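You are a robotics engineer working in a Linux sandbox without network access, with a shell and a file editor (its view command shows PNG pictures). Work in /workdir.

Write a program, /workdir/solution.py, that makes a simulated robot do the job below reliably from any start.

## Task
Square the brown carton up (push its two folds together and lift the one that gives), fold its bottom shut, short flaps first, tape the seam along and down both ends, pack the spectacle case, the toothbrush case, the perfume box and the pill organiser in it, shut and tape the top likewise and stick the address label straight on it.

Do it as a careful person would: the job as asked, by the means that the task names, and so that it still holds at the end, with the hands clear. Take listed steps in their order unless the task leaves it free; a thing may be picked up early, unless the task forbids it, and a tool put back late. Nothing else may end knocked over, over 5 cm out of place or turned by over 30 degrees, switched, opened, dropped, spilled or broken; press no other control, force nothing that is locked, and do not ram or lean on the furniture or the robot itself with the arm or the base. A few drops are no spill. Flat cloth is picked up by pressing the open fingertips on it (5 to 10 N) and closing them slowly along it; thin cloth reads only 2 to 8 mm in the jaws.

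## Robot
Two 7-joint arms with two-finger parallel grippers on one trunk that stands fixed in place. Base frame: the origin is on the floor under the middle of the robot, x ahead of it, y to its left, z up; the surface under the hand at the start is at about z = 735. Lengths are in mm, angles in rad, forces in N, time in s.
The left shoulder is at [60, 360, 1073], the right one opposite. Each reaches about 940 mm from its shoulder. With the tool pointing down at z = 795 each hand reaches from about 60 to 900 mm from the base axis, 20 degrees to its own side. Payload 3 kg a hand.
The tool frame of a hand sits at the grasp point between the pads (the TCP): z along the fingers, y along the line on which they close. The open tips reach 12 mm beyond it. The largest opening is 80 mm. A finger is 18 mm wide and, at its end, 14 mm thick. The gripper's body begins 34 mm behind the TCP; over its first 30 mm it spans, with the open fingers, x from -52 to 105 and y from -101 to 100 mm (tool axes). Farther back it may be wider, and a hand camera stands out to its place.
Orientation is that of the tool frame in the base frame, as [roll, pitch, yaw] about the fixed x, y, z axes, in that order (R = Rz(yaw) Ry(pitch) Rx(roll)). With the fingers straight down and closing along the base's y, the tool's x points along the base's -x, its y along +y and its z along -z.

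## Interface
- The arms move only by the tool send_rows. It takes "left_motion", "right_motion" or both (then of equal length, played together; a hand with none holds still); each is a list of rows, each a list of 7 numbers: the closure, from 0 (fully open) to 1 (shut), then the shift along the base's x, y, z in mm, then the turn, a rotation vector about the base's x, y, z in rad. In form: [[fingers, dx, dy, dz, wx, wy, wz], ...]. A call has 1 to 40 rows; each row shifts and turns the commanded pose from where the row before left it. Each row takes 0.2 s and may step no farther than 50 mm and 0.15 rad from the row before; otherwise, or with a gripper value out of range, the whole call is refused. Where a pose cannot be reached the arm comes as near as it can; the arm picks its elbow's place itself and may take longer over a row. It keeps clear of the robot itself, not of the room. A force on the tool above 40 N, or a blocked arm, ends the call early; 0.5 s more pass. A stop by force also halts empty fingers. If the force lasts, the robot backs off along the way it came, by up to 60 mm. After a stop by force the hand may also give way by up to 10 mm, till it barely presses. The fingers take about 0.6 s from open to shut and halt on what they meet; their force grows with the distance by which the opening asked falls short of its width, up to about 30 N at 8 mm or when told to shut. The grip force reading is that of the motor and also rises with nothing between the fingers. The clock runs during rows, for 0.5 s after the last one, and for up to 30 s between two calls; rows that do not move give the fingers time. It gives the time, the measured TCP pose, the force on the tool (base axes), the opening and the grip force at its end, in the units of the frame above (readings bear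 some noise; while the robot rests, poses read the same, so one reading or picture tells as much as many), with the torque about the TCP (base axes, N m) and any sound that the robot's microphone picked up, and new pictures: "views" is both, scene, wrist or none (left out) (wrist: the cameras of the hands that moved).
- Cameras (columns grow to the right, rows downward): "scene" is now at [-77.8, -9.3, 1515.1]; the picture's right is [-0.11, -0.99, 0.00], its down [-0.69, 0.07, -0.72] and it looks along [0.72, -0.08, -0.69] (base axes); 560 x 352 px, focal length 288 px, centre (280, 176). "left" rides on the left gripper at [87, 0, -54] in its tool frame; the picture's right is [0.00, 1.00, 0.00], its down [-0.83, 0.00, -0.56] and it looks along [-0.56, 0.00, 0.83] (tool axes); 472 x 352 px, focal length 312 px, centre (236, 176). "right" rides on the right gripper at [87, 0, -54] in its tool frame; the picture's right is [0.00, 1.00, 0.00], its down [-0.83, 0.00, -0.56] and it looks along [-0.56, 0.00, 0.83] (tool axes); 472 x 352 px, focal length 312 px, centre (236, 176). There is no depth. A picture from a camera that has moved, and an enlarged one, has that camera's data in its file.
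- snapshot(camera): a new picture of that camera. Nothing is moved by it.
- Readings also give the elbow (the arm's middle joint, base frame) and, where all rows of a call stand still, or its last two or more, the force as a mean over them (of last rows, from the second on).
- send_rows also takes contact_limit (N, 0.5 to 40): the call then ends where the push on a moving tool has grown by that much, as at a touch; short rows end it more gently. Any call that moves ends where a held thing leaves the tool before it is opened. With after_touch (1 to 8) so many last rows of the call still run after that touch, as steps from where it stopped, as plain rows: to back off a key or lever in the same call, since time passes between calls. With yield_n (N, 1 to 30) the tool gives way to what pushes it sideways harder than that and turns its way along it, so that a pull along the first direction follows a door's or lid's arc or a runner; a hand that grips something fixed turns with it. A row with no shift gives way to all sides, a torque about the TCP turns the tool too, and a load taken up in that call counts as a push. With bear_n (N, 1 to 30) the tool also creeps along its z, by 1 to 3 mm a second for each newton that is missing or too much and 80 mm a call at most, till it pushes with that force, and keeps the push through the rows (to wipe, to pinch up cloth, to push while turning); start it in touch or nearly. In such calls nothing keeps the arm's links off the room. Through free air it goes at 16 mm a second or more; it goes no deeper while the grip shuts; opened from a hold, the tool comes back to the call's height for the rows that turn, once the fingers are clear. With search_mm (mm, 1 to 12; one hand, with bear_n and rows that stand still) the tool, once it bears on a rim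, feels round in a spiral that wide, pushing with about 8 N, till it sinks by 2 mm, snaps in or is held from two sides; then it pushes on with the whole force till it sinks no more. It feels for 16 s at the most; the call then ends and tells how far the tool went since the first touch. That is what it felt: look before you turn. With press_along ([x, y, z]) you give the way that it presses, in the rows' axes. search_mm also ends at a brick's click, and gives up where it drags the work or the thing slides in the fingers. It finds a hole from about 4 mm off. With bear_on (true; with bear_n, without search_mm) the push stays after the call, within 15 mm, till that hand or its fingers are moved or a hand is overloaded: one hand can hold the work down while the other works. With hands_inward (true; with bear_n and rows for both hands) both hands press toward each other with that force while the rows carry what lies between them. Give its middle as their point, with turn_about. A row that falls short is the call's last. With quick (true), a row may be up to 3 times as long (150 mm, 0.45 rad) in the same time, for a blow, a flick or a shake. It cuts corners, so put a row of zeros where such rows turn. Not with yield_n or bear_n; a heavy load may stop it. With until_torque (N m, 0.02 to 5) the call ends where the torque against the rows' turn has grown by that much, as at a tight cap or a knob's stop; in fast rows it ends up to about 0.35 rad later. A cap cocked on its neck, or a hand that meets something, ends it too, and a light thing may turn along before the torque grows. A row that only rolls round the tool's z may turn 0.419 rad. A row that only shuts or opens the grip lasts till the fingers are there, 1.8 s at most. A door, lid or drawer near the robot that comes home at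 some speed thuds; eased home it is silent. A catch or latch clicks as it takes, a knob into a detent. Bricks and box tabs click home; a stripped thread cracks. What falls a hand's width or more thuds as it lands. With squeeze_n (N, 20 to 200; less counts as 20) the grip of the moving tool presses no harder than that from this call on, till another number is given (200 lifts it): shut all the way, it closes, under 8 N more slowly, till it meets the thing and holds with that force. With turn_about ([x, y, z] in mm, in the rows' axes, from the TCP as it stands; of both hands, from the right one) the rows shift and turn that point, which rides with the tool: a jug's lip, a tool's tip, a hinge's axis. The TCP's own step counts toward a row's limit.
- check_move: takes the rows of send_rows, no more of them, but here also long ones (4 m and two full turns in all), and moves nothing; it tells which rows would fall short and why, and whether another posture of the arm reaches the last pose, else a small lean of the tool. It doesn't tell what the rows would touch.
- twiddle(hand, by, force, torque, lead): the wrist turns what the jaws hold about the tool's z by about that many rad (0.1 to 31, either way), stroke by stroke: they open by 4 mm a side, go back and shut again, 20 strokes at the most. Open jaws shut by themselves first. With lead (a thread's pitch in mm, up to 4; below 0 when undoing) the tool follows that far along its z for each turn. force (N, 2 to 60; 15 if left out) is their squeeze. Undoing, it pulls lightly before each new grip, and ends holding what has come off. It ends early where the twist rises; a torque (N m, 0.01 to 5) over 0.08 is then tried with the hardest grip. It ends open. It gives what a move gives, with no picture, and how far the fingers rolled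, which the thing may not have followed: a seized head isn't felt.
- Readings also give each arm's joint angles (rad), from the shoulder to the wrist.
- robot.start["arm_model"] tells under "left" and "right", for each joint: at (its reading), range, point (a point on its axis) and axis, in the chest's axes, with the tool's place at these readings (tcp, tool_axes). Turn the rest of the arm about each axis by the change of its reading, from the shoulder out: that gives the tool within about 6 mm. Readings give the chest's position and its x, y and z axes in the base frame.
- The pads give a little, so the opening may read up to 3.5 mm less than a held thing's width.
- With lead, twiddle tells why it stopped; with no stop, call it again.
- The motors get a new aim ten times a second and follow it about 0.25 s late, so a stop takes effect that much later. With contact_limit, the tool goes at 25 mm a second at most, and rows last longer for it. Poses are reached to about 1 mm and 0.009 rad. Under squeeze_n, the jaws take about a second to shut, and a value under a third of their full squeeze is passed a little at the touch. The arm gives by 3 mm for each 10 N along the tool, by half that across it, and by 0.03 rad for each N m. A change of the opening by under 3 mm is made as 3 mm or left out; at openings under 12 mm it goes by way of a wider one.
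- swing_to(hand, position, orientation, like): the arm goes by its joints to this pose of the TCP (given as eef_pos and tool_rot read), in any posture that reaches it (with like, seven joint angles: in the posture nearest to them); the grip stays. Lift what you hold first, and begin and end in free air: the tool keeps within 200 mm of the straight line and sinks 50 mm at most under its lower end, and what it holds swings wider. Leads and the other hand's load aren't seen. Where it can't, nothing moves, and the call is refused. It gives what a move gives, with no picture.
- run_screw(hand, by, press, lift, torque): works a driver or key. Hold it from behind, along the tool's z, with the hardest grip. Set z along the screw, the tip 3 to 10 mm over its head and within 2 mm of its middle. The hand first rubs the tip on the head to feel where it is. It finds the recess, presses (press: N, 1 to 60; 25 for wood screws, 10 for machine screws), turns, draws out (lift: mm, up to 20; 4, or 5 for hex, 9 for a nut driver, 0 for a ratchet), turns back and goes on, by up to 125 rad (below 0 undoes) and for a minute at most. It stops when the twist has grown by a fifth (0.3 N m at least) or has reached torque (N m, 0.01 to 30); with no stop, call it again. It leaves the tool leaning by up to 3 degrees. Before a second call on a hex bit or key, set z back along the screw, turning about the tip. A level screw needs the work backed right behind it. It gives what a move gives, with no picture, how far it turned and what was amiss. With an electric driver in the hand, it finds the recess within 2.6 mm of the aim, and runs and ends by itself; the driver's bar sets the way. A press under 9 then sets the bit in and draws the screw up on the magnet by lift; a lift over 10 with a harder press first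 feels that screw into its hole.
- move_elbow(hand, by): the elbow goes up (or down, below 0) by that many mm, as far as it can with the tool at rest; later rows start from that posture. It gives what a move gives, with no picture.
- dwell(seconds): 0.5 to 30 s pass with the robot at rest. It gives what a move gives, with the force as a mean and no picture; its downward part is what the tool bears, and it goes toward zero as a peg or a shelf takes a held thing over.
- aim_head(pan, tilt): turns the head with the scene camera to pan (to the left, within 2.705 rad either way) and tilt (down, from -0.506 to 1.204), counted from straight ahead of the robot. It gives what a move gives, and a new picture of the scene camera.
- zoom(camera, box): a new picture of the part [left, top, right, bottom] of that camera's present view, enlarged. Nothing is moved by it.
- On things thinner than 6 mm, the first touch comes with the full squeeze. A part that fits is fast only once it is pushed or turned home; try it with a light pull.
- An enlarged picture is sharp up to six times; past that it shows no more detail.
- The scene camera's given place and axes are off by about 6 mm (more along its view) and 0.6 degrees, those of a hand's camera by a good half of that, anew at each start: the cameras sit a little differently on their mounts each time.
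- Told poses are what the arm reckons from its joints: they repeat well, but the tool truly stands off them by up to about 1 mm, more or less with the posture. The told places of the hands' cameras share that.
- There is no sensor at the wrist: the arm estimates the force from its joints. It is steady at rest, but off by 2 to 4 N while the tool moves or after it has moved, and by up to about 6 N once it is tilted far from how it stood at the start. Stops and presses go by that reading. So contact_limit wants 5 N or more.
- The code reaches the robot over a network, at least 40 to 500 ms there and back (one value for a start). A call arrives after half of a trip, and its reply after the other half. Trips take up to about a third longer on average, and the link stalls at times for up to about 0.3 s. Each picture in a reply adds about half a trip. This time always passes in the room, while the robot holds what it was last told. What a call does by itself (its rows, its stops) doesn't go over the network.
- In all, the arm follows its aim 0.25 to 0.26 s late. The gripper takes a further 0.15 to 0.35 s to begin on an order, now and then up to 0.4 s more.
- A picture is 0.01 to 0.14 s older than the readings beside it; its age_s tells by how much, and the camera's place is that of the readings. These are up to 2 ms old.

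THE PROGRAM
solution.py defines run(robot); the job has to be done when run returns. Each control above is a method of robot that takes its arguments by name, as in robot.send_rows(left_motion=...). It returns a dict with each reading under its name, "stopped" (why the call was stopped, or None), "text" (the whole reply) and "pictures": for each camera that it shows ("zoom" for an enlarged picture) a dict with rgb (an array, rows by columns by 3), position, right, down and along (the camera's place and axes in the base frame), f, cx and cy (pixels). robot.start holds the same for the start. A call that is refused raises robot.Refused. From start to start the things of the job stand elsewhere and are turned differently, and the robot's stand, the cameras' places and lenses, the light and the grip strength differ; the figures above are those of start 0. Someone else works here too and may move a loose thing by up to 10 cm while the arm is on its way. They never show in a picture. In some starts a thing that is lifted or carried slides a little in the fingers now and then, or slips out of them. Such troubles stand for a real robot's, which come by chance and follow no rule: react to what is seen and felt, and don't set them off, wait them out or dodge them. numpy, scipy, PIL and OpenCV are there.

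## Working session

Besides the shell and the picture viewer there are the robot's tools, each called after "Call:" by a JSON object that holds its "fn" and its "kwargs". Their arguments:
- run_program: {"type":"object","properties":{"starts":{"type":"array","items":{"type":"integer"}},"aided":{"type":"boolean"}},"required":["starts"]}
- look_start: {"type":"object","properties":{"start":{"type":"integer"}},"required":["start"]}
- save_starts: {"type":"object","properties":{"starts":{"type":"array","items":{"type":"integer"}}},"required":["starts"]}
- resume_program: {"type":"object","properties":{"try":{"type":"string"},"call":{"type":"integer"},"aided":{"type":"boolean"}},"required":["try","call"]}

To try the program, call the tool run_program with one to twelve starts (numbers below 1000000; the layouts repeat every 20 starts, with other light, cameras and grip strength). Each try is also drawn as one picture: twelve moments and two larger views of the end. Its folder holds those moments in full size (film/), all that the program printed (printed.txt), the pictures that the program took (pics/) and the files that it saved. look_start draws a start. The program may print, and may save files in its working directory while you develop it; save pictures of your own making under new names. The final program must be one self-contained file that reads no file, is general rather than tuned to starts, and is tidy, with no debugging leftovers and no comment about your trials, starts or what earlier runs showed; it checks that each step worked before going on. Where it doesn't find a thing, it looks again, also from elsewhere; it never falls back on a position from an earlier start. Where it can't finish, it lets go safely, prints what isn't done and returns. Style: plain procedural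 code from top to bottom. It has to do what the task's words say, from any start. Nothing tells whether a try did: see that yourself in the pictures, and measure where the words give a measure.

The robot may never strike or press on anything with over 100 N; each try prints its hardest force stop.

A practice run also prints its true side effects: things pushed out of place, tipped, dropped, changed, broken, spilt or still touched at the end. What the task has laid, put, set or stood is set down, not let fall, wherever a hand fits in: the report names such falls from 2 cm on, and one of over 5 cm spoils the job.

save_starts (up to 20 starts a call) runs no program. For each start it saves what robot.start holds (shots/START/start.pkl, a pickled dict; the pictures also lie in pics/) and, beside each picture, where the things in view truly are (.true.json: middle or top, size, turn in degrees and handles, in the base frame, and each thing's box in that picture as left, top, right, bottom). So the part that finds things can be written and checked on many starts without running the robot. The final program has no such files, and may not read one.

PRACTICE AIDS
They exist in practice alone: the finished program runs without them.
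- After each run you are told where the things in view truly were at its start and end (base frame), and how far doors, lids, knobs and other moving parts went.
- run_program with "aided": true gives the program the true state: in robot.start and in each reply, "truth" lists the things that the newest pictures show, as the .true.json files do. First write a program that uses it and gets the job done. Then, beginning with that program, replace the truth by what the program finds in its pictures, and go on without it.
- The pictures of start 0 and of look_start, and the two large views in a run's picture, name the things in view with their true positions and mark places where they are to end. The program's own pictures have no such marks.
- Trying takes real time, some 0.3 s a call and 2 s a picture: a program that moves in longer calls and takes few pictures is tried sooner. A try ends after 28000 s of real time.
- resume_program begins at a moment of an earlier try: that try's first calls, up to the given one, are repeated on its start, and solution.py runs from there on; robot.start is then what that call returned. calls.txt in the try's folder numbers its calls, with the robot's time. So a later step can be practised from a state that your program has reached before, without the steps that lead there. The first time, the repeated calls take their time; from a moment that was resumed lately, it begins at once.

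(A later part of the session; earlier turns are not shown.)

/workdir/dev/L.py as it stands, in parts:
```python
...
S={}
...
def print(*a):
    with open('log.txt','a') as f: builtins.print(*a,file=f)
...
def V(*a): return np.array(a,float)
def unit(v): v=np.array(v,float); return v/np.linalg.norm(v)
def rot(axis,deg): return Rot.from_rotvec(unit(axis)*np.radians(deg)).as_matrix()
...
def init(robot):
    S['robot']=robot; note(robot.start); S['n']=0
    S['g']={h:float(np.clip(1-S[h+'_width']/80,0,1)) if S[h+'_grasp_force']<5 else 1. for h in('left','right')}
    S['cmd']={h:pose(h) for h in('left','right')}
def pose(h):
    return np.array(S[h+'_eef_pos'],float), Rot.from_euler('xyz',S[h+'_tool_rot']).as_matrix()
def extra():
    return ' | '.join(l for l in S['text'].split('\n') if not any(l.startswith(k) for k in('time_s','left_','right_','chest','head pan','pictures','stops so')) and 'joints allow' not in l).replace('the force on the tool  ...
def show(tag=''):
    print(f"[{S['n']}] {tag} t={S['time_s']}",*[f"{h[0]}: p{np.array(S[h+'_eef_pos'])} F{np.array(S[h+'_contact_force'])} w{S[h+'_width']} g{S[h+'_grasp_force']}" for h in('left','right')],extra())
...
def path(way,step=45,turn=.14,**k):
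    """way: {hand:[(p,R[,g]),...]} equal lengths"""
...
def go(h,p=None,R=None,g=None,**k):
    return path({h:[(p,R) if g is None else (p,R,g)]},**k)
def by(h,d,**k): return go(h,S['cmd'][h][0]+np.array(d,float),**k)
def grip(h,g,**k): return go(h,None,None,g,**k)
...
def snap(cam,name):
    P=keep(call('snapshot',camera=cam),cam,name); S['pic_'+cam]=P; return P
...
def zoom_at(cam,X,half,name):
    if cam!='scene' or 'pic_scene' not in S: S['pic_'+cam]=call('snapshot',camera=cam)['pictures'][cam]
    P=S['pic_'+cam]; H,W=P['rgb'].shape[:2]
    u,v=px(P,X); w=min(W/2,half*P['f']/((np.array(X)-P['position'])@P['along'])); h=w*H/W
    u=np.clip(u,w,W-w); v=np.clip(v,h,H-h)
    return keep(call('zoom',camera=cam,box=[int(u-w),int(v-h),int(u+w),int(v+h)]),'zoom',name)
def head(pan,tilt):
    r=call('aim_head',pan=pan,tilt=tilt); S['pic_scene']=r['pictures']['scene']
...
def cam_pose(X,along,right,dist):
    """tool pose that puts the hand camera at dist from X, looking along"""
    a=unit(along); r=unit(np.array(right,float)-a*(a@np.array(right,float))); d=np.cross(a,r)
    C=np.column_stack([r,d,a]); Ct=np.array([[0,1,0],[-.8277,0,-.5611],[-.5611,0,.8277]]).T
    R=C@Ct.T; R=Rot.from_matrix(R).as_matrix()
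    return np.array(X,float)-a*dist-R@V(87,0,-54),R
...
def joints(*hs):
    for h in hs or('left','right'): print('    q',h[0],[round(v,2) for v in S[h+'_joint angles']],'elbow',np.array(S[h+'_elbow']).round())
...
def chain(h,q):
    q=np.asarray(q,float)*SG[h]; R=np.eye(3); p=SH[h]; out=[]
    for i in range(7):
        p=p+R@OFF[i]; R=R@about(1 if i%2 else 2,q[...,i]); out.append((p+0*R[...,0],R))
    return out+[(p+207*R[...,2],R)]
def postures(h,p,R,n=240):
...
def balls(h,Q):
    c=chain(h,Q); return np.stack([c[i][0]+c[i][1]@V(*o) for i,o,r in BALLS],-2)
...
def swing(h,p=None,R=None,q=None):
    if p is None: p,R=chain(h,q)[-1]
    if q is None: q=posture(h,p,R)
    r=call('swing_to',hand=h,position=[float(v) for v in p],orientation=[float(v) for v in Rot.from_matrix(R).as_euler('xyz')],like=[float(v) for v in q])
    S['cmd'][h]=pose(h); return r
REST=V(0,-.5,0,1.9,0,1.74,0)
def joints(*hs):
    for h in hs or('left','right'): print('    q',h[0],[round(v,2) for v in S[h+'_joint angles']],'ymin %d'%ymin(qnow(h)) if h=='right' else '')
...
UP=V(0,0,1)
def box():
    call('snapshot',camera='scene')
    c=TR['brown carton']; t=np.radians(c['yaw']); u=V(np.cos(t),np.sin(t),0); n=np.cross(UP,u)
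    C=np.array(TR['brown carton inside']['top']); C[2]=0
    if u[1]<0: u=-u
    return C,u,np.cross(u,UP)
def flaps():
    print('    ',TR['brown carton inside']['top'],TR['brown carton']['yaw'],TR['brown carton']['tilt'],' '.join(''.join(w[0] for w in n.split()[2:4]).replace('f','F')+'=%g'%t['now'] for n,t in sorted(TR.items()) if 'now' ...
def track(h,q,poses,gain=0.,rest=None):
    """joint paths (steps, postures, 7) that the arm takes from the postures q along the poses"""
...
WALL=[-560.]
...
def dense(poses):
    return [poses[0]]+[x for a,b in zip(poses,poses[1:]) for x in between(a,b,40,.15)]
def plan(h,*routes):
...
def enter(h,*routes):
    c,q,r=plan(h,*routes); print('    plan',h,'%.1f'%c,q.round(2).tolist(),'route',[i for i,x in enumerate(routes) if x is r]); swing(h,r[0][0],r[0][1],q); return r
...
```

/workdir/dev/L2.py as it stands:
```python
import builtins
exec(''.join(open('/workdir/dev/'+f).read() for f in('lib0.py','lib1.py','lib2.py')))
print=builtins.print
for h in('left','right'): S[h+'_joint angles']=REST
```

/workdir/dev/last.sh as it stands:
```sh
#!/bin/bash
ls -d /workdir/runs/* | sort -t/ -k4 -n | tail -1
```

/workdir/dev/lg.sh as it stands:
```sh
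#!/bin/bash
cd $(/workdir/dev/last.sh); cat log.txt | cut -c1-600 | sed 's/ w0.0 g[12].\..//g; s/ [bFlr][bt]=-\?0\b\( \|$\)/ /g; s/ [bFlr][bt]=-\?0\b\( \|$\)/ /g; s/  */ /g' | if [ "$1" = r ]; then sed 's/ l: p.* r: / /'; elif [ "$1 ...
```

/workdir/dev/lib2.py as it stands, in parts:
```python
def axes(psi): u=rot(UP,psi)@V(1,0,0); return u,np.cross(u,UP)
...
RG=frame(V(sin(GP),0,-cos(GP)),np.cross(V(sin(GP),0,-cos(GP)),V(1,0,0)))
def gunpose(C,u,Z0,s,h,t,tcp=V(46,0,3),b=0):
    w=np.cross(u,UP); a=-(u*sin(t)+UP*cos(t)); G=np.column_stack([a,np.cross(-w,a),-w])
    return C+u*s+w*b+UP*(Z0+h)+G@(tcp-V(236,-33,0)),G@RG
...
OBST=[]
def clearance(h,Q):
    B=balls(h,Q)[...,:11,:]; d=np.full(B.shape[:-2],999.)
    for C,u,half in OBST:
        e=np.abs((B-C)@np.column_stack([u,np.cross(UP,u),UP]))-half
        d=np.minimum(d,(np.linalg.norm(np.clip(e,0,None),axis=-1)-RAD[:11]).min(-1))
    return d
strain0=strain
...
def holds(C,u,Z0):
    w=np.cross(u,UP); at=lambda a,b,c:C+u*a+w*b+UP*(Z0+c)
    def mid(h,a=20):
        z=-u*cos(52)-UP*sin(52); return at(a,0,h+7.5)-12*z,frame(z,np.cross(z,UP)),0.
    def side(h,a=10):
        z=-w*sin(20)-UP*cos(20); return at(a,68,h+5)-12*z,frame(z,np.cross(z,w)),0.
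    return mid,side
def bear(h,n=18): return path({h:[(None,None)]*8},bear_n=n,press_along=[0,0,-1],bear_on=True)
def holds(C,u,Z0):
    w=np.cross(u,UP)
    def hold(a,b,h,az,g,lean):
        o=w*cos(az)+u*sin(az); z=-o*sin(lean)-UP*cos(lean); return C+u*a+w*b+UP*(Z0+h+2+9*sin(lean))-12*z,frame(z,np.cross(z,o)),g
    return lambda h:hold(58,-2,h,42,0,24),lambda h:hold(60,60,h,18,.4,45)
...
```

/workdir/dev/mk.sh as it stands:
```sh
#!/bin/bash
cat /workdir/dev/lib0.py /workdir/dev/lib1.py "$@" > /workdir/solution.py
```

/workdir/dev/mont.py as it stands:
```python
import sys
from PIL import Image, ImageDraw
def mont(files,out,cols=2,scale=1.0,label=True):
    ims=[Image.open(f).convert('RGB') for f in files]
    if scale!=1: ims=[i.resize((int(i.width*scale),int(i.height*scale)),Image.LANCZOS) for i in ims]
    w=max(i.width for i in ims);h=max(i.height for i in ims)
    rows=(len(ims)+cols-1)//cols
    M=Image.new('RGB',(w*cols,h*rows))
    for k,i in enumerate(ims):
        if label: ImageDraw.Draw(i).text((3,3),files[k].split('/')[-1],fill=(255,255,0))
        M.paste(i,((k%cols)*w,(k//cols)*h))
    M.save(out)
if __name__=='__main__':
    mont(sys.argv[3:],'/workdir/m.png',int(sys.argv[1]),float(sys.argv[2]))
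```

View /workdir/m.png

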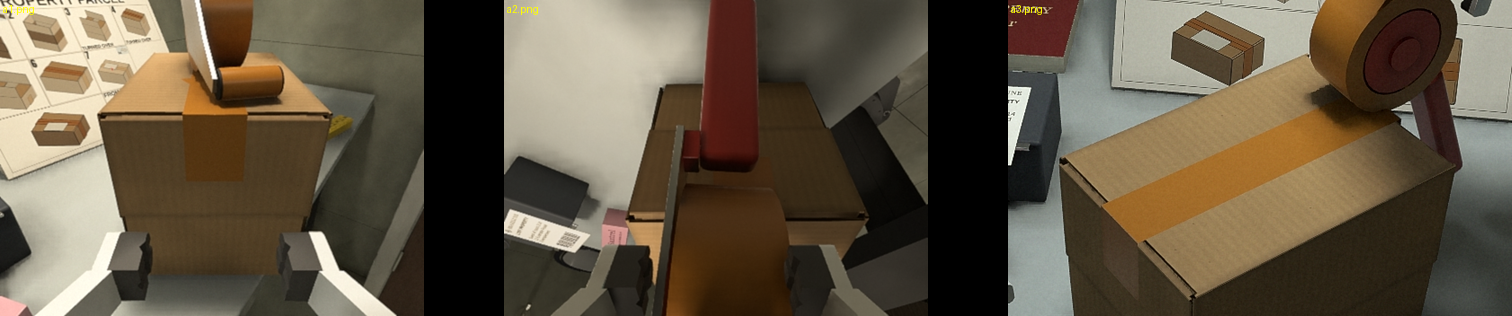

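```bash
cd /workdir; cat > dev/e28.py <<'E'
def run(robot):
    init(robot); WALL[0]=-600; S['g']['left']=0
    C,u,v=box(); w=v; bear('left'); tcp=V(45.7,0,.8)
    gp=lambda s,h,t:gunpose(C,u,921.5,s,h,t,tcp); mid,side=holds(C,u,921.5)
    def to(*W,quiet=False,**k):
        path({'right':[gp(*x) for x in W]},**{'step':8,'turn':.06,**k})
        p,R=pose('right'); X=p+R@RG.T@(V(236,-33,0)-tcp)-C; F=np.array(S['right_contact_force'])
        if not quiet or 'heard' in S['text']: print(W[-1],'roller %.1f %.0f F %.1f %.1f T %.2f'%(X@u,X[2]-921.5,F@u,F[2],S['right_ft_torque']@np.cross(u,UP)),'w',S['right_width'],extra())
        return 'rip' in S['text']
    to((-160,-65,-38),step=20)
    for t,s in[(-38,-135),(-38,-133),(-10,-130),(-10,-127),(-25,-129),(-38,-131),(-25,-127),(-38,-129),(-38,-127)]:
        to((-146,-65,t)); to((s,-65,t),step=3)
        if to((s,-25,t)): break
        to((-146,-25,t),quiet=True)
    to((s,-5,t)); to((-130,7,t),(-124,13,t+4),(-110,13,-20))
    to((-80,13,-15)); to((-50,14,-15))
    by('left',[0,0,35],step=15); path({'left':[side(35),side(3)]},step=25); bear('left')
    to((0,14,-10)); to((60,13,0)); to((110,13,25))
    to((123,14,40),(132,9,48),(133,0,52)); to((133,-36,52));  to((133,-72,54))
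    for s,t in[(138,50),(143,46),(146,42),(148,38),(152,34)]: to((s,-72,t))
    to((170,-60,40),(170,60,40),step=20,views='scene'); flaps(); joints('right')
    by('left',UP*60+w*40); swing('left',q=REST)
    G=rot(UP,-87); P=V(809,-446,764)+G@tcp; R=G@RG; OBST.append((C+UP*830,u,V(124,89,95)))
    by('right',UP*60); enter('right',[gp(-150,140,-20),gp(-132,13,-25),gp(60,12,0),gp(133,0,52)]); enter('right',[(P+UP*300,R),(P,R)])
    go('right',P+UP*12,R,step=25); go('right',P-UP*6,R,contact_limit=6,step=2); show('down'); grip('right',.4); by('right',UP*150)
    P=cam_pose(C+u*123+UP*890,-u-UP*.6,np.cross(-u,UP),220); swing('left',*P); snap('left','a1')
    P=cam_pose(C-u*123+UP*890,u-UP*1.0,-w,210); swing('right',*P); snap('right','a2'); head(0,.72); zoom_at('scene',C+UP*900,200,'a3'); flaps()
E
dev/mk.sh dev/lib2.py dev/e28.py
```

```text
(no output)
```

Call:
{"fn": "resume_program", "kwargs": {"try": "039_start14", "call": 102, "aided": true}}

```text
start 14: the program crashed; ended at 316 s after 37 calls; force stops 0; side effects: lp gun is still touched; picture: runs/044_start14/film.png
truly, at the start (base frame, mm): brown carton middle [713.0, -28.0, 737.0], turned -93.0 degrees; spectacle case middle [615.0, 276.0, 752.0], turned 95.0 degrees; brown carton inside top [668.0, -26.0, 823.0], turned -93.0 degrees; toothbrush case middle [673.0, -465.0, 748.0], turned -82.0 degrees; perfume box middle [703.0, 228.0, 753.0], turned -72.0 degrees; pill organiser middle [591.0, -396.0, 746.0], turned 77.0 degrees; address label middle [814.0, 200.0, 810.0], turned -93.0 degrees; brown carton back bottom flap middle [611.0, -193.0, 747.0], turned to 0.0 degrees (shut 90.0, open 0.0); brown carton back wall middle [705.0, -197.0, 747.0], turned to 178.0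 degrees (shut 90.0, open 0.0); label feeder middle [840.0, 199.0, 772.0], turned -93.0 degrees; brown carton left bottom flap middle [625.0, 12.0, 744.0], turned to 0.0 degrees (shut 90.0, open 0.0); brown carton front bottom flap middle [619.0, -23.0, 737.0], turned to 0.0 degrees (shut 90.0, open 0.0); brown carton left wall middle [714.0, 7.0, 744.0], turned to 2.0 degrees (shut 90.0, open 0.0); brown carton back top flap middle [798.0, -202.0, 747.0], turned to 0.0 degrees (shut 90.0, open 0.0); brown carton left top flap middle [804.0, 3.0, 744.0], turned to 0.0 degrees (shut 90.0, open 0.0); brown carton front top flap middle [806.0, -32.0, 737.0], turned to 0.0 degrees (shut 90.0, open 0.0)
truly, at the end (base frame, mm): brown carton middle [592.0, -103.0, 871.0], turned -55.0 degrees; spectacle case middle [615.0, 276.0, 752.0], turned 95.0 degrees; brown carton inside top [663.0, -53.0, 916.0], turned -55.0 degrees; toothbrush case middle [673.0, -465.0, 748.0], turned -82.0 degrees; perfume box middle [703.0, 228.0, 753.0], turned -72.0 degrees; pill organiser middle [591.0, -396.0, 746.0], turned 77.0 degrees; address label middle [814.0, 200.0, 810.0], turned -93.0 degrees; red tape gun middle [534.0, 127.0, 1182.0], turned -56.0 degrees; brown carton left bottom flap middle [618.0, 11.0, 918.0], turned to 90.0 degrees (shut 90.0, open 0.0); brown carton left wall middle [594.0, 47.0, 871.0], turned to 89.9 degrees (shut 90.0, open 0.0); brown carton front bottom flap middle [627.0, -78.0, 922.0], turned to 90.2 degrees (shut 90.0, open 0.0); brown carton back bottom flap middle [699.0, -28.0, 922.0], turned to 90.3 degrees (shut 90.0, open 0.0); brown carton back wall middle [735.0, -4.0, 871.0], turned to 90.1 degrees (shut 90.0, open 0.0)
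truly, parts that move: brown carton back bottom flap turns from 90 (shut) to 0 (open) degrees: 0 at the start, 0 to 90.3 on the way, 90.3 at the end; brown carton back wall turns from 90 (shut) to 0 (open) degrees: 178 at the start, 90.1 to 178 on the way, 90.1 at the end; brown carton left bottom flap turns from 90 (shut) to 0 (open) degrees: 0 at the start, 0 to 90 on the way, 90 at the end; brown carton front bottom flap turns from 90 (shut) to 0 (open) degrees: 0 at the start, 0 to 90.3 on the way, 90.2 at the end; brown carton left wall turns from 90 (shut) to 0 (open) degrees: 2 at the start, 2 to 89.9 on the way, 89.9 at the end; brown carton back top flap turns from 90 (shut) to 0 (open) degrees: 0 at the start, 0 to 0 on the way, 0 at the end; brown carton left top flap turns from 90 (shut) to 0 (open) degrees: 0 at the start, 0 to 1.3 on the way, 1.3 at the end; brown carton front top flap turns from 90 (shut) to 0 (open) degrees: 0 at the start, 0 to 0.2 on the way, 0 at the end
Traceback (most recent call last):
  File "solution.py", line 282, in run
    by('right',UP*60); enter('right',[gp(-150,140,-20),gp(-132,13,-25),gp(60,12,0),gp(133,0,52)]); enter('right',[(P+UP*300,R),(P,R)])
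                       ~~~~~^^^^^^^^^^^^^^^^^^^^^^^^^^^^^^^^^^^^^^^^^^^^^^^^^^^^^^^^^^^^^^^^^^^^^
  File "solution.py", line 201, in enter
    c,q,r=plan(h,*routes); print('    plan',h,'%.1f'%c,q.round(2).tolist(),'route',[i for i,x in enumerate(routes) if x is r]); swing(h,r[0][0],r[0][1],q); return r
                                                                                                                                ~~~~~^^^^^^^^^^^^^^^^^^^^^
  File "solution.py", line 144, in swing
    r=call('swing_to',hand=h,position=[float(v) for v in p],orientation=[float(v) for v in Rot.from_matrix(R).as_euler('xyz')],like=[float(v) for v in q])
  File "solution.py", line 151, in call
    r=note(getattr(S['robot'],name)(**k))
           ~~~~~~~~~~~~~~~~~~~~~~~~^^^^^
Refused: it found no way there; nothing moved
```

```bash
cd /workdir; dev/lg.sh; d=$(dev/last.sh); python3 dev/mont.py 3 .9 $d/a?.png
```

```text
(-160, -65, -38) roller -161.7 -65 F 0.5 -2.5 T -0.31 w 22.1 
(-146, -65, -38) roller -147.4 -65 F -0.3 -3.7 T -0.35 w 22.1 
(-135, -65, -38) roller -136.1 -65 F -0.3 -3.2 T -0.23 w 22.1 
(-135, -25, -38) roller -136.3 -25 F -1.0 -7.6 T -0.54 w 22.1 
(-146, -65, -38) roller -146.9 -65 F 1.0 -2.7 T -0.42 w 22.1 
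(-133, -65, -38) roller -136.2 -66 F -2.8 -5.5 T -0.56 w 22.1 
(-133, -25, -38) roller -136.0 -26 F -0.2 -6.8 T -0.68 w 22.1 
(-146, -65, -10) roller -145.9 -65 F -1.1 -4.0 T -0.07 w 22.1 
(-130, -65, -10) roller -136.1 -65 F -5.8 -3.0 T -0.79 w 22.1 
(-130, -25, -10) roller -135.6 -26 F -5.1 -6.0 T -0.89 w 22.1 heard: rip
(-130, -5, -10) roller -135.6 -6 F -2.4 -6.0 T -1.08 w 22.1 heard: rip
(-110, 13, -20) roller -107.6 14 F 1.8 -0.6 T -0.07 w 22.1 heard: rip
(-80, 13, -15) roller -78.6 14 F 0.6 -3.1 T 0.05 w 22.1 heard: rip
(-50, 14, -15) roller -49.3 15 F -0.7 -5.1 T -0.13 w 22.1 
(0, 14, -10) roller 0.7 14 F 0.1 -3.0 T -0.20 w 22.1 heard: rip
(60, 13, 0) roller 60.7 14 F 0.1 3.6 T -0.02 w 22.1 heard: snap, rip, rip
(110, 13, 25) roller 108.1 14 F 1.6 2.2 T -0.30 w 22.1 heard: rip, rip
(133, 0, 52) roller 134.7 -1 F 2.8 0.7 T 0.50 w 22.1 
(133, -36, 52) roller 134.9 -36 F 4.6 0.3 T 0.50 w 22.1 
(133, -72, 54) roller 134.7 -73 F 2.1 0.2 T 0.61 w 22.1 
(138, -72, 50) roller 137.4 -72 F 1.3 -1.4 T 0.23 w 22.1 
(143, -72, 46) roller 142.7 -72 F 1.4 -2.3 T 0.13 w 22.1 
(146, -72, 42) roller 146.0 -72 F 2.5 -1.4 T 0.11 w 22.1 
(148, -72, 38) roller 148.2 -72 F 3.0 -0.8 T 0.10 w 22.1 
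(152, -72, 34) roller 151.8 -72 F 2.1 -2.2 T 0.02 w 22.1 
(170, 60, 40) roller 169.8 61 F 2.0 -3.6 T 0.11 w 22.1 
 [663.0, -54.0, 916.0] -55.0 90 bb=90.3 bw=90.1 Fb=90.2 lb=90 lt=1.3 lw=89.9 rb=90 rw=89.9
 q r [1.79, 0.64, -0.85, 1.57, 2.11, -0.51, -2.14] ymin -296
 plan right 7.0 [1.09, 0.9, -1.6, 1.64, 2.01, 1.36, -1.1] route [0]
                       ~~~~~^^^^^^^^^^^^^^^^^^^^^^^^^^^^^^^^^^^^^^^^^^^^^^^^^^^^^^^^^^^^^^^^^^^^^
  File "solution.py", line 201, in enter
    c,q,r=plan(h,*routes); print('    plan',h,'%.1f'%c,q.round(2).tolist(),'route',[i for i,x in enumerate(routes) if x is r]); swing(h,r[0][0],r[0][1],q); return r
                                                                                                                                ~~~~~^^^^^^^^^^^^^^^^^^^^^
  File "solution.py", line 144, in swing
    r=call('swing_to',hand=h,position=[float(v) for v in p],orientation=[float(v) for v in Rot.from_matrix(R).as_euler('xyz')],like=[float(v) for v in q])Traceback (most recent call last):
  File "/workdir/dev/mont.py", line 14, in <module>
    mont(sys.argv[3:],'/workdir/m.png',int(sys.argv[1]),float(sys.argv[2]))
    ~~~~^^^^^^^^^^^^^^^^^^^^^^^^^^^^^^^^^^^^^^^^^^^^^^^^^^^^^^^^^^^^^^^^^^^
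  File "/workdir/dev/mont.py", line 4, in mont
    ims=[Image.open(f).convert('RGB') for f in files]
         ~~~~~~~~~~^^^
    fp = builtins.open(filename, "rb")
FileNotFoundError: [Errno 2] No such file or directory: '/workdir/runs/044_start14/a?.png'
```

View /workdir/m.png

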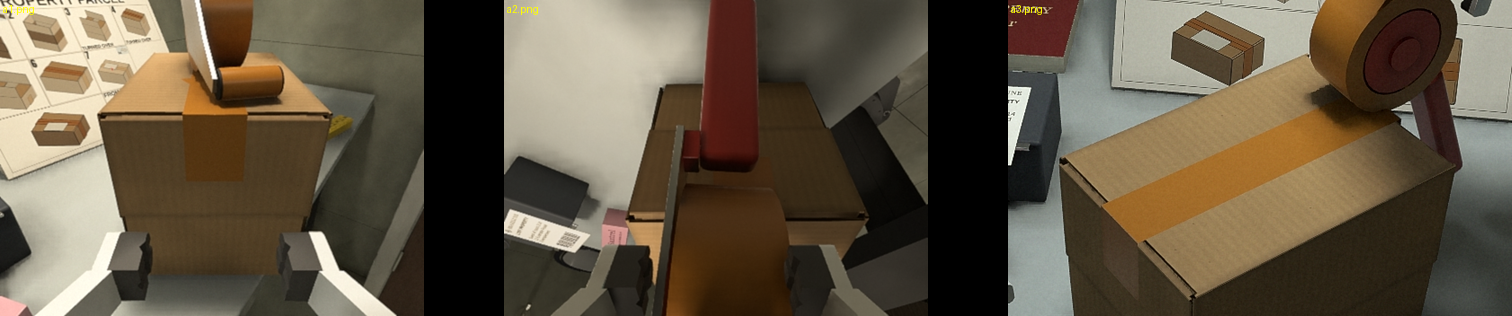

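```bash
cd /workdir; cat > /tmp/t2.py <<'E'
exec(open('/workdir/dev/L2.py').read())
def test(a,b):
    Q=np.linspace(a,b,21); P=chain('right',Q)[-1][0]; d=unit(P[-1]-P[0]); e=P-P[0]; s=np.clip(e@d,0,np.linalg.norm(P[-1]-P[0]))
    B=balls('right',Q); print('dev',np.linalg.norm(e-s[:,None]*d,axis=1).max().round(),'sink',(min(P[0,2],P[-1,2])-P[:,2].min()).round(),'rise',P[:,2].max().round(),P[0],P[-1],'elbow',B[0,2],B[10,2])
test(V(1.79,.6,-.85,1.45,2.11,-.51,-2.14),V(1.09,.9,-1.6,1.64,2.01,1.36,-1.1))
test(V(-0.61,0.85,1.25,1.17,2.79,-0.57,-3.42),V(-0.02,0.7,-0.07,1.11,-0.46,1.29,-1.57))
test(V(1.79,.6,-.85,1.45,2.11,-.51,-2.14),V(-0.02,0.7,-0.07,1.11,-0.46,1.29,-1.57))
test(V(-0.02,0.7,-0.07,1.11,-0.46,1.29,-1.57),V(0.8,0.68,-1.23,1.49,1.8,1.25,-1.1))
E
python3 /tmp/t2.py; ls runs/044*/film runs/044*/pics; python3 dev/mont.py 2 1 $(ls runs/044*/film/* | tail -2)
```

```text
dev 112.0 sink 5.0 rise 1230.0 [ 503.3  191.6 1219.1] [ 803.6 -254.1 1230.5] elbow [  19.   -97.1 1274.2] [ 151.   -86.9 1241.5]
dev 159.0 sink 14.0 rise 1187.0 [ 766.9 -197.1 1172.1] [ 812.4 -493.4 1069.6] elbow [ 290.9 -399.7 1310.5] [ 322.8 -337.9 1277.3]
dev 218.0 sink 3.0 rise 1243.0 [ 503.3  191.6 1219.1] [ 812.4 -493.4 1069.6] elbow [  19.   -97.1 1274.2] [ 214.8 -132.5 1261.6]
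dev 108.0 sink 43.0 rise 1222.0 [ 812.4 -493.4 1069.6] [ 832.1 -303.  1221.5] elbow [ 331.3 -303.4 1258.6] [ 320.6 -248.3 1248.7]
runs/044_start14/film:
00_250s.png
01_250s.png
02_250s.png
03_263s.png
04_263s.png
05_278s.png
06_278s.png
07_294s.png
08_294s.png
09_310s.png
10_310s.png
11_316s.png

runs/044_start14/pics:
136_zoom.json
136_zoom.png
137_scene.json
137_scene.png
172_scene.json
172_scene.png
```

View /workdir/m.png

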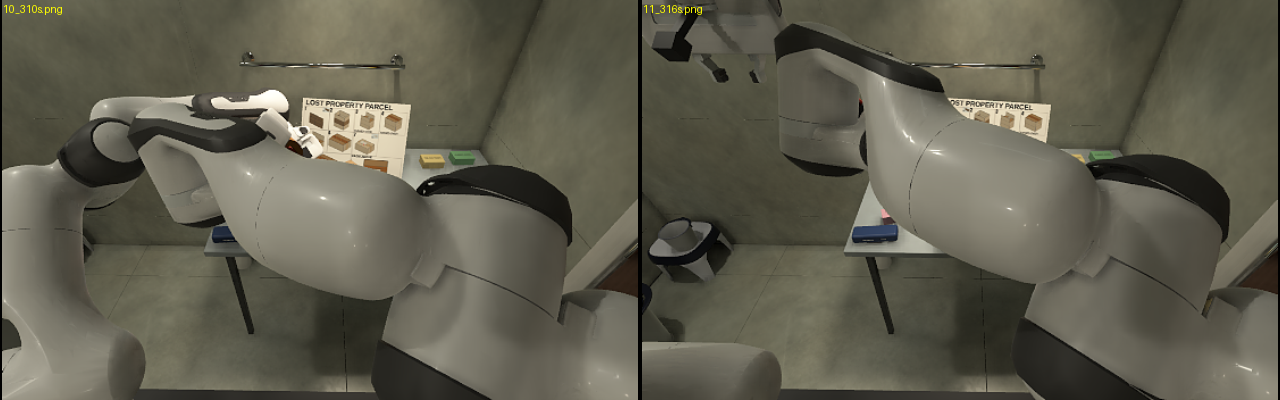

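```bash
cd /workdir; cat > /tmp/t3.py <<'E'
exec(open('/workdir/dev/L2.py').read())
for C,psi in[((663,-54),125),((700,-100),125),((700,-100),135),((663,-54),110)]:
  C=V(*C,0);u,w=axes(psi); print(C,psi)
  for x in[(-130,-65,-10),(60,12,0),(128,-72,54),(150,40,45)]:
    Q=postures('right',*gunpose(C,u,921.5,*x),n=360); Q=Q[(Q[:,1]>0)&(Q[:,4]>0.3)]; E=chain('right',Q)[3][0]; Q=Q[E[:,2]>1000]; Q=Q[np.argsort(Q[:,0])]; print(' ',x,len(Q))
    for q in Q[np.linspace(0,len(Q)-1,4).astype(int)]: print('     ',q.round(2).tolist(),chain('right',q)[3][0].round())
E
python3 /tmp/t3.py
```

```text
[663. -54.   0.] 125
  (-130, -65, -10) 151
      [-0.87, 0.86, 1.24, 2.02, 0.31, -0.15, -1.01] [ 285. -506. 1259.]
      [-0.79, 1.15, 1.51, 1.56, 1.91, -0.43, -2.84] [ 324. -507. 1197.]
      [-0.71, 0.97, 1.19, 1.4, 2.82, -0.33, -3.6] [ 322. -483. 1225.]
      [1.28, 1.37, -1.59, 1.98, 2.47, 1.38, -1.34] [ 227.  -87. 1138.]
  (60, 12, 0) 177
      [-0.6, 0.67, 1.51, 2.06, 1.1, -0.57, -1.55] [ 271. -405. 1318.]
      [-0.48, 0.28, 1.1, 2.25, 0.34, -0.34, -0.54] [ 203. -352. 1366.]
      [1.16, 0.17, -0.57, 1.94, 2.1, 0.06, -2.02] [ 149. -265. 1373.]
      [1.92, 0.85, -1.59, 2.09, 2.09, 0.64, -1.45] [  57. -110. 1283.]
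  (128, -72, 54) 118
      [1.9, 1.08, -0.92, 1.8, 1.65, -0.44, -1.43] [  25.  -53. 1179.]
      [1.99, 1.28, -1.18, 1.63, 2.48, -0.28, -2.11] [   3.  -44. 1133.]
      [2.12, 1.32, -1.24, 2.08, 0.83, -0.17, -0.37] [ -38.  -53. 1125.]
      [2.16, 1.5, -1.29, 1.96, 1.48, -0.01, -0.87] [ -49.  -52. 1073.]
  (150, 40, 45) 96
      [1.75, 0.65, -0.75, 1.69, 1.82, -0.56, -1.9] [  72. -115. 1289.]
      [1.94, 0.87, -1.16, 1.56, 2.55, -0.39, -2.44] [  34.  -87. 1251.]
      [2.2, 1.08, -1.41, 2.06, 0.97, -0.01, -0.63] [ -42.  -82. 1210.]
      [2.22, 1.4, -1.55, 1.99, 1.48, 0.25, -0.91] [ -62.  -62. 1126.]
[ 700. -100.    0.] 125
  (-130, -65, -10) 97
      [-0.87, 0.89, 1.19, 1.88, 0.31, -0.02, -1.06] [ 290. -513. 1247.]
      [-0.72, 0.72, 1.04, 1.79, 1.06, 0.11, -1.62] [ 286. -465. 1284.]
      [0.83, 0.66, -0.94, 1.77, 1.96, 0.9, -1.69] [ 265. -234. 1294.]
      [1.11, 1.42, -1.6, 1.85, 2.51, 1.45, -1.33] [ 272. -117. 1123.]
  (60, 12, 0) 193
      [-0.69, 0.67, 1.5, 2.01, 1.17, -0.46, -1.69] [ 268. -425. 1316.]
      [-0.66, 0.4, 1.23, 2.19, 0.39, -0.3, -0.73] [ 224. -390. 1354.]
      [-0.13, 0.22, 0.7, 1.88, 2.01, -0.02, -2.16] [ 196. -324. 1368.]
      [1.78, 0.88, -1.59, 2.06, 2.09, 0.77, -1.48] [  91. -106. 1276.]
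  (128, -72, 54) 136
      [1.75, 0.92, -0.82, 1.99, 1.15, -0.56, -1.06] [  69.  -69. 1220.]
      [1.99, 1.33, -1.3, 1.72, 2.81, -0.13, -2.41] [   6.  -42. 1128.]
      [2.02, 1.38, -1.27, 1.79, 2.38, -0.09, -1.92] [  -5.  -42. 1109.]
      [2.14, 1.72, -1.41, 1.95, 1.98, 0.2, -1.22] [ -38.  -54. 1013.]
  (150, 40, 45) 142
      [1.63, 0.52, -0.67, 1.88, 1.46, -0.56, -1.64] [  98. -144. 1315.]
      [1.96, 0.83, -1.19, 1.75, 2.2, -0.26, -2.11] [  34.  -96. 1263.]
      [2.08, 0.86, -1.3, 2.1, 0.94, -0.2, -0.79] [   5. -100. 1263.]
      [2.15, 1.44, -1.58, 2.0, 1.76, 0.31, -1.19] [ -43.  -53. 1117.]
[ 700. -100.    0.] 135
  (-130, -65, -10) 64
      [-0.78, 0.95, 1.14, 1.69, 0.3, 0.22, -1.15] [ 310. -501. 1229.]
      [-0.59, 0.74, 0.88, 1.64, 0.89, 0.35, -1.52] [ 305. -447. 1270.]
      [0.92, 1.06, -1.3, 1.63, 2.18, 1.33, -1.55] [ 296. -179. 1209.]
      [0.98, 1.44, -1.59, 1.67, 2.52, 1.57, -1.36] [ 302. -145. 1117.]
  (60, 12, 0) 166
      [-0.86, 0.56, 1.42, 2.2, 0.32, -0.18, -0.91] [ 237. -441. 1335.]
      [-0.76, 0.46, 1.41, 2.01, 1.4, -0.08, -1.87] [ 226. -405. 1351.]
      [-0.66, 0.63, 1.31, 1.66, 2.65, -0.27, -3.28] [ 269. -421. 1316.]
      [1.74, 0.76, -1.58, 2.07, 2.03, 0.9, -1.64] [ 105. -133. 1304.]
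  (128, -72, 54) 37
      [2.21, 1.38, -1.39, 2.05, 2.85, 0.19, -2.43] [ -61.  -60. 1119.]
      [2.23, 1.47, -1.4, 2.07, 2.73, 0.22, -2.22] [ -69.  -60. 1090.]
      [2.25, 1.58, -1.41, 2.1, 2.62, 0.27, -2.01] [ -76.  -63. 1056.]
      [2.28, 1.72, -1.44, 2.13, 2.53, 0.34, -1.8] [ -80.  -71. 1016.]
  (150, 40, 45) 122
      [1.86, 0.32, -0.91, 2.29, 0.81, -0.57, -1.12] [  80. -199. 1356.]
      [2.21, 0.75, -1.49, 1.96, 2.84, -0.0, -2.88] [  -7. -133. 1298.]
      [2.26, 0.97, -1.51, 2.06, 2.36, 0.12, -2.2] [ -45. -105. 1248.]
      [2.29, 1.3, -1.61, 2.15, 2.17, 0.35, -1.76] [ -78.  -77. 1160.]
[663. -54.   0.] 110
  (-130, -65, -10) 162
      [-0.94, 0.96, 1.46, 2.14, 0.77, -0.57, -1.38] [ 282. -525. 1247.]
      [-0.68, 0.46, 0.95, 1.84, 2.66, 0.03, -2.9] [ 245. -423. 1334.]
      [0.96, 0.33, -0.8, 2.02, 2.21, 0.42, -1.95] [ 200. -265. 1352.]
      [1.48, 1.31, -1.59, 2.16, 2.44, 1.11, -1.27] [ 170.  -64. 1157.]
  (60, 12, 0) 171
      [-0.08, 0.35, 0.91, 2.01, 1.17, -0.57, -1.15] [ 221. -308. 1352.]
      [1.3, 0.24, -0.72, 2.21, 0.45, -0.32, -0.17] [ 149. -243. 1365.]
      [1.62, 0.43, -1.05, 1.87, 2.16, -0.05, -1.71] [ 123. -187. 1343.]
      [1.91, 1.1, -1.59, 2.04, 2.01, 0.51, -1.03] [  44.  -68. 1218.]
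  (128, -72, 54) 20
      [1.99, 1.48, -1.4, 1.79, 0.32, 0.27, 0.26] [   6.  -38. 1087.]
      [2.0, 1.54, -1.42, 1.78, 0.47, 0.29, 0.16] [   4.  -38. 1070.]
      [2.0, 1.61, -1.45, 1.77, 0.64, 0.33, 0.05] [   3.  -39. 1050.]
      [2.01, 1.72, -1.51, 1.74, 0.85, 0.39, -0.07] [   3.  -43. 1021.]
  (150, 40, 45) 28
      [1.97, 1.72, -1.78, 1.7, 1.2, 0.63, -0.33] [  13.  -38. 1042.]
      [2.01, 1.47, -1.61, 1.74, 0.84, 0.44, -0.17] [   3.  -40. 1108.]
      [2.01, 1.38, -1.56, 1.76, 0.68, 0.39, -0.09] [   3.  -44. 1131.]
      [2.01, 1.33, -1.53, 1.77, 0.57, 0.36, -0.02] [   4.  -47. 1146.]
```

```bash
cd /workdir; cat > /tmp/t4.py <<'E'
exec(open('/workdir/dev/L2.py').read())
def strain(h,Q):
    c=strain0(h,Q)+10*np.clip(1-clearance(h,Q)/30,0,None)**2
    E=chain(h,Q)[3][0]
    return c+10*np.clip(1-(Q[...,5]+.1)/.5,0,None)**2+10*np.clip(1-(np.hypot(E[...,0],E[...,1])-140)/60,0,None)**2
for Z0 in(921.5,839.5):
 for C,cy in[((690,-70),61),((740,-70),61),((680,-180),-147)]:
  WALL[0]=cy-595
  for psi in(110,125,140,160):
    C_=V(*C,0);u,w=axes(psi); OBST[:]=[(C_+UP*(Z0-92),u,V(124,89,95))]
    out=[]
    for t0,tm in[(0,0),(0,25)]:
        r=[gunpose(C_,u,Z0,*x) for x in[(-150,50,t0),(-130,-65,t0),(-130,12,t0),(-50,12,tm),(110,12,30),(130,5,52),(130,-72,52),(145,-72,40),(150,40,40)]]
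        c,q,_=plan('right',r)
        if q is None: out.append('none'); continue
        T=track('right',q,dense(r))[:,0]; out.append('%5.1f q1 %.1f..%.1f q5 %.1f..%.1f q6 %.1f..%.1f'%(c,T[0,0],T[-1,0],T[:,4].min(),T[:,4].max(),T[:,5].min(),T[:,5].max()))
    print(Z0,C,psi,' | '.join(out))
E
python3 /tmp/t4.py
```

```text
921.5 (690, -70) 110  57.9 q1 -0.4..0.2 q5 -2.5..-1.8 q6 -0.3..1.2 |  57.8 q1 -0.4..0.2 q5 -2.5..-1.8 q6 -0.3..1.2
921.5 (690, -70) 125  65.8 q1 1.3..2.1 q5 1.6..2.3 q6 0.1..1.1 |  67.5 q1 1.3..2.1 q5 1.6..2.3 q6 0.1..1.1
921.5 (690, -70) 140  28.5 q1 1.0..2.3 q5 1.9..2.7 q6 0.3..1.2 |  29.1 q1 1.0..2.3 q5 1.9..2.8 q6 0.3..1.2
921.5 (690, -70) 160  15.9 q1 -0.3..-0.4 q5 0.6..2.9 q6 0.4..0.9 |  17.0 q1 0.7..2.7 q5 1.9..2.9 q6 0.6..1.4
921.5 (740, -70) 110  33.1 q1 -0.7..1.7 q5 -1.0..-0.1 q6 -0.4..0.2 |  34.3 q1 -0.7..1.7 q5 -1.1..-0.1 q6 -0.4..0.2
921.5 (740, -70) 125  56.7 q1 -0.7..1.9 q5 -0.2..1.6 q6 -0.5..0.1 |  56.5 q1 -0.7..2.0 q5 -0.2..1.5 q6 -0.5..0.1
921.5 (740, -70) 140  54.2 q1 0.8..2.2 q5 2.0..2.7 q6 0.3..1.2 |  54.7 q1 0.8..2.2 q5 2.0..2.8 q6 0.3..1.2
921.5 (740, -70) 160 none | none
921.5 (680, -180) 110   4.8 q1 -1.4..-0.5 q5 -2.3..-1.8 q6 0.5..1.4 |   4.8 q1 -1.4..-0.5 q5 -2.3..-1.8 q6 0.5..1.4
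921.5 (680, -180) 125   3.3 q1 -1.2..-1.0 q5 -2.4..-1.3 q6 0.2..1.1 |   3.2 q1 -1.2..-1.0 q5 -2.4..-1.3 q6 0.2..1.1
921.5 (680, -180) 140   5.7 q1 2.1..1.9 q5 -2.7..-1.0 q6 0.1..0.9 |   6.0 q1 2.1..1.9 q5 -2.7..-1.0 q6 0.1..1.0
921.5 (680, -180) 160   6.5 q1 -0.3..-0.2 q5 0.8..2.7 q6 0.7..1.0 |   6.4 q1 -0.3..-0.2 q5 0.8..2.7 q6 0.7..1.0
839.5 (690, -70) 110  73.2 q1 0.3..1.9 q5 -0.9..0.6 q6 -0.7..0.2 |  73.3 q1 0.3..1.9 q5 -0.9..0.6 q6 -0.7..0.2
839.5 (690, -70) 125  70.1 q1 -0.5..-0.0 q5 -2.7..-2.1 q6 -0.4..1.2 |  70.1 q1 -0.5..-0.0 q5 -2.7..-2.1 q6 -0.4..1.2
839.5 (690, -70) 140  47.4 q1 1.0..2.3 q5 2.1..3.0 q6 0.3..1.2 |  49.0 q1 1.0..2.3 q5 2.1..3.0 q6 0.3..1.2
839.5 (690, -70) 160  45.1 q1 0.7..2.5 q5 2.0..3.1 q6 0.8..1.5 |  45.7 q1 0.7..2.5 q5 2.1..3.1 q6 0.8..1.5
839.5 (740, -70) 110  47.3 q1 -0.3..1.8 q5 -0.7..0.8 q6 -0.6..0.3 |  47.5 q1 -0.3..1.8 q5 -0.7..0.8 q6 -0.6..0.3
839.5 (740, -70) 125  65.9 q1 1.0..1.8 q5 2.0..2.6 q6 -0.2..0.9 |  64.6 q1 -0.7..1.6 q5 -0.7..1.3 q6 -0.6..0.0
839.5 (740, -70) 140  69.2 q1 0.9..2.2 q5 2.3..2.9 q6 0.4..1.3 |  67.7 q1 0.9..2.2 q5 2.3..2.9 q6 0.4..1.3
839.5 (740, -70) 160  45.6 q1 0.3..1.3 q5 1.7..3.0 q6 0.4..1.3 |  45.9 q1 0.3..1.3 q5 1.7..3.0 q6 0.4..1.3
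839.5 (680, -180) 110   2.9 q1 -1.3..-0.4 q5 -2.4..-1.9 q6 0.3..1.5 |   2.9 q1 -1.3..-0.5 q5 -2.4..-1.9 q6 0.3..1.5
839.5 (680, -180) 125   4.5 q1 -1.2..-0.8 q5 -2.7..-1.5 q6 0.2..1.4 |   4.9 q1 -1.2..-0.8 q5 -2.7..-1.5 q6 0.2..1.4
839.5 (680, -180) 140  20.0 q1 -1.1..-1.1 q5 -3.0..-1.0 q6 -0.1..1.1 |  21.6 q1 -1.1..-1.1 q5 -3.0..-1.0 q6 0.0..1.2
839.5 (680, -180) 160  19.5 q1 -0.4..-0.4 q5 0.8..2.9 q6 0.6..1.1 |  19.8 q1 -0.4..-0.4 q5 0.8..2.9 q6 0.5..1.1
```

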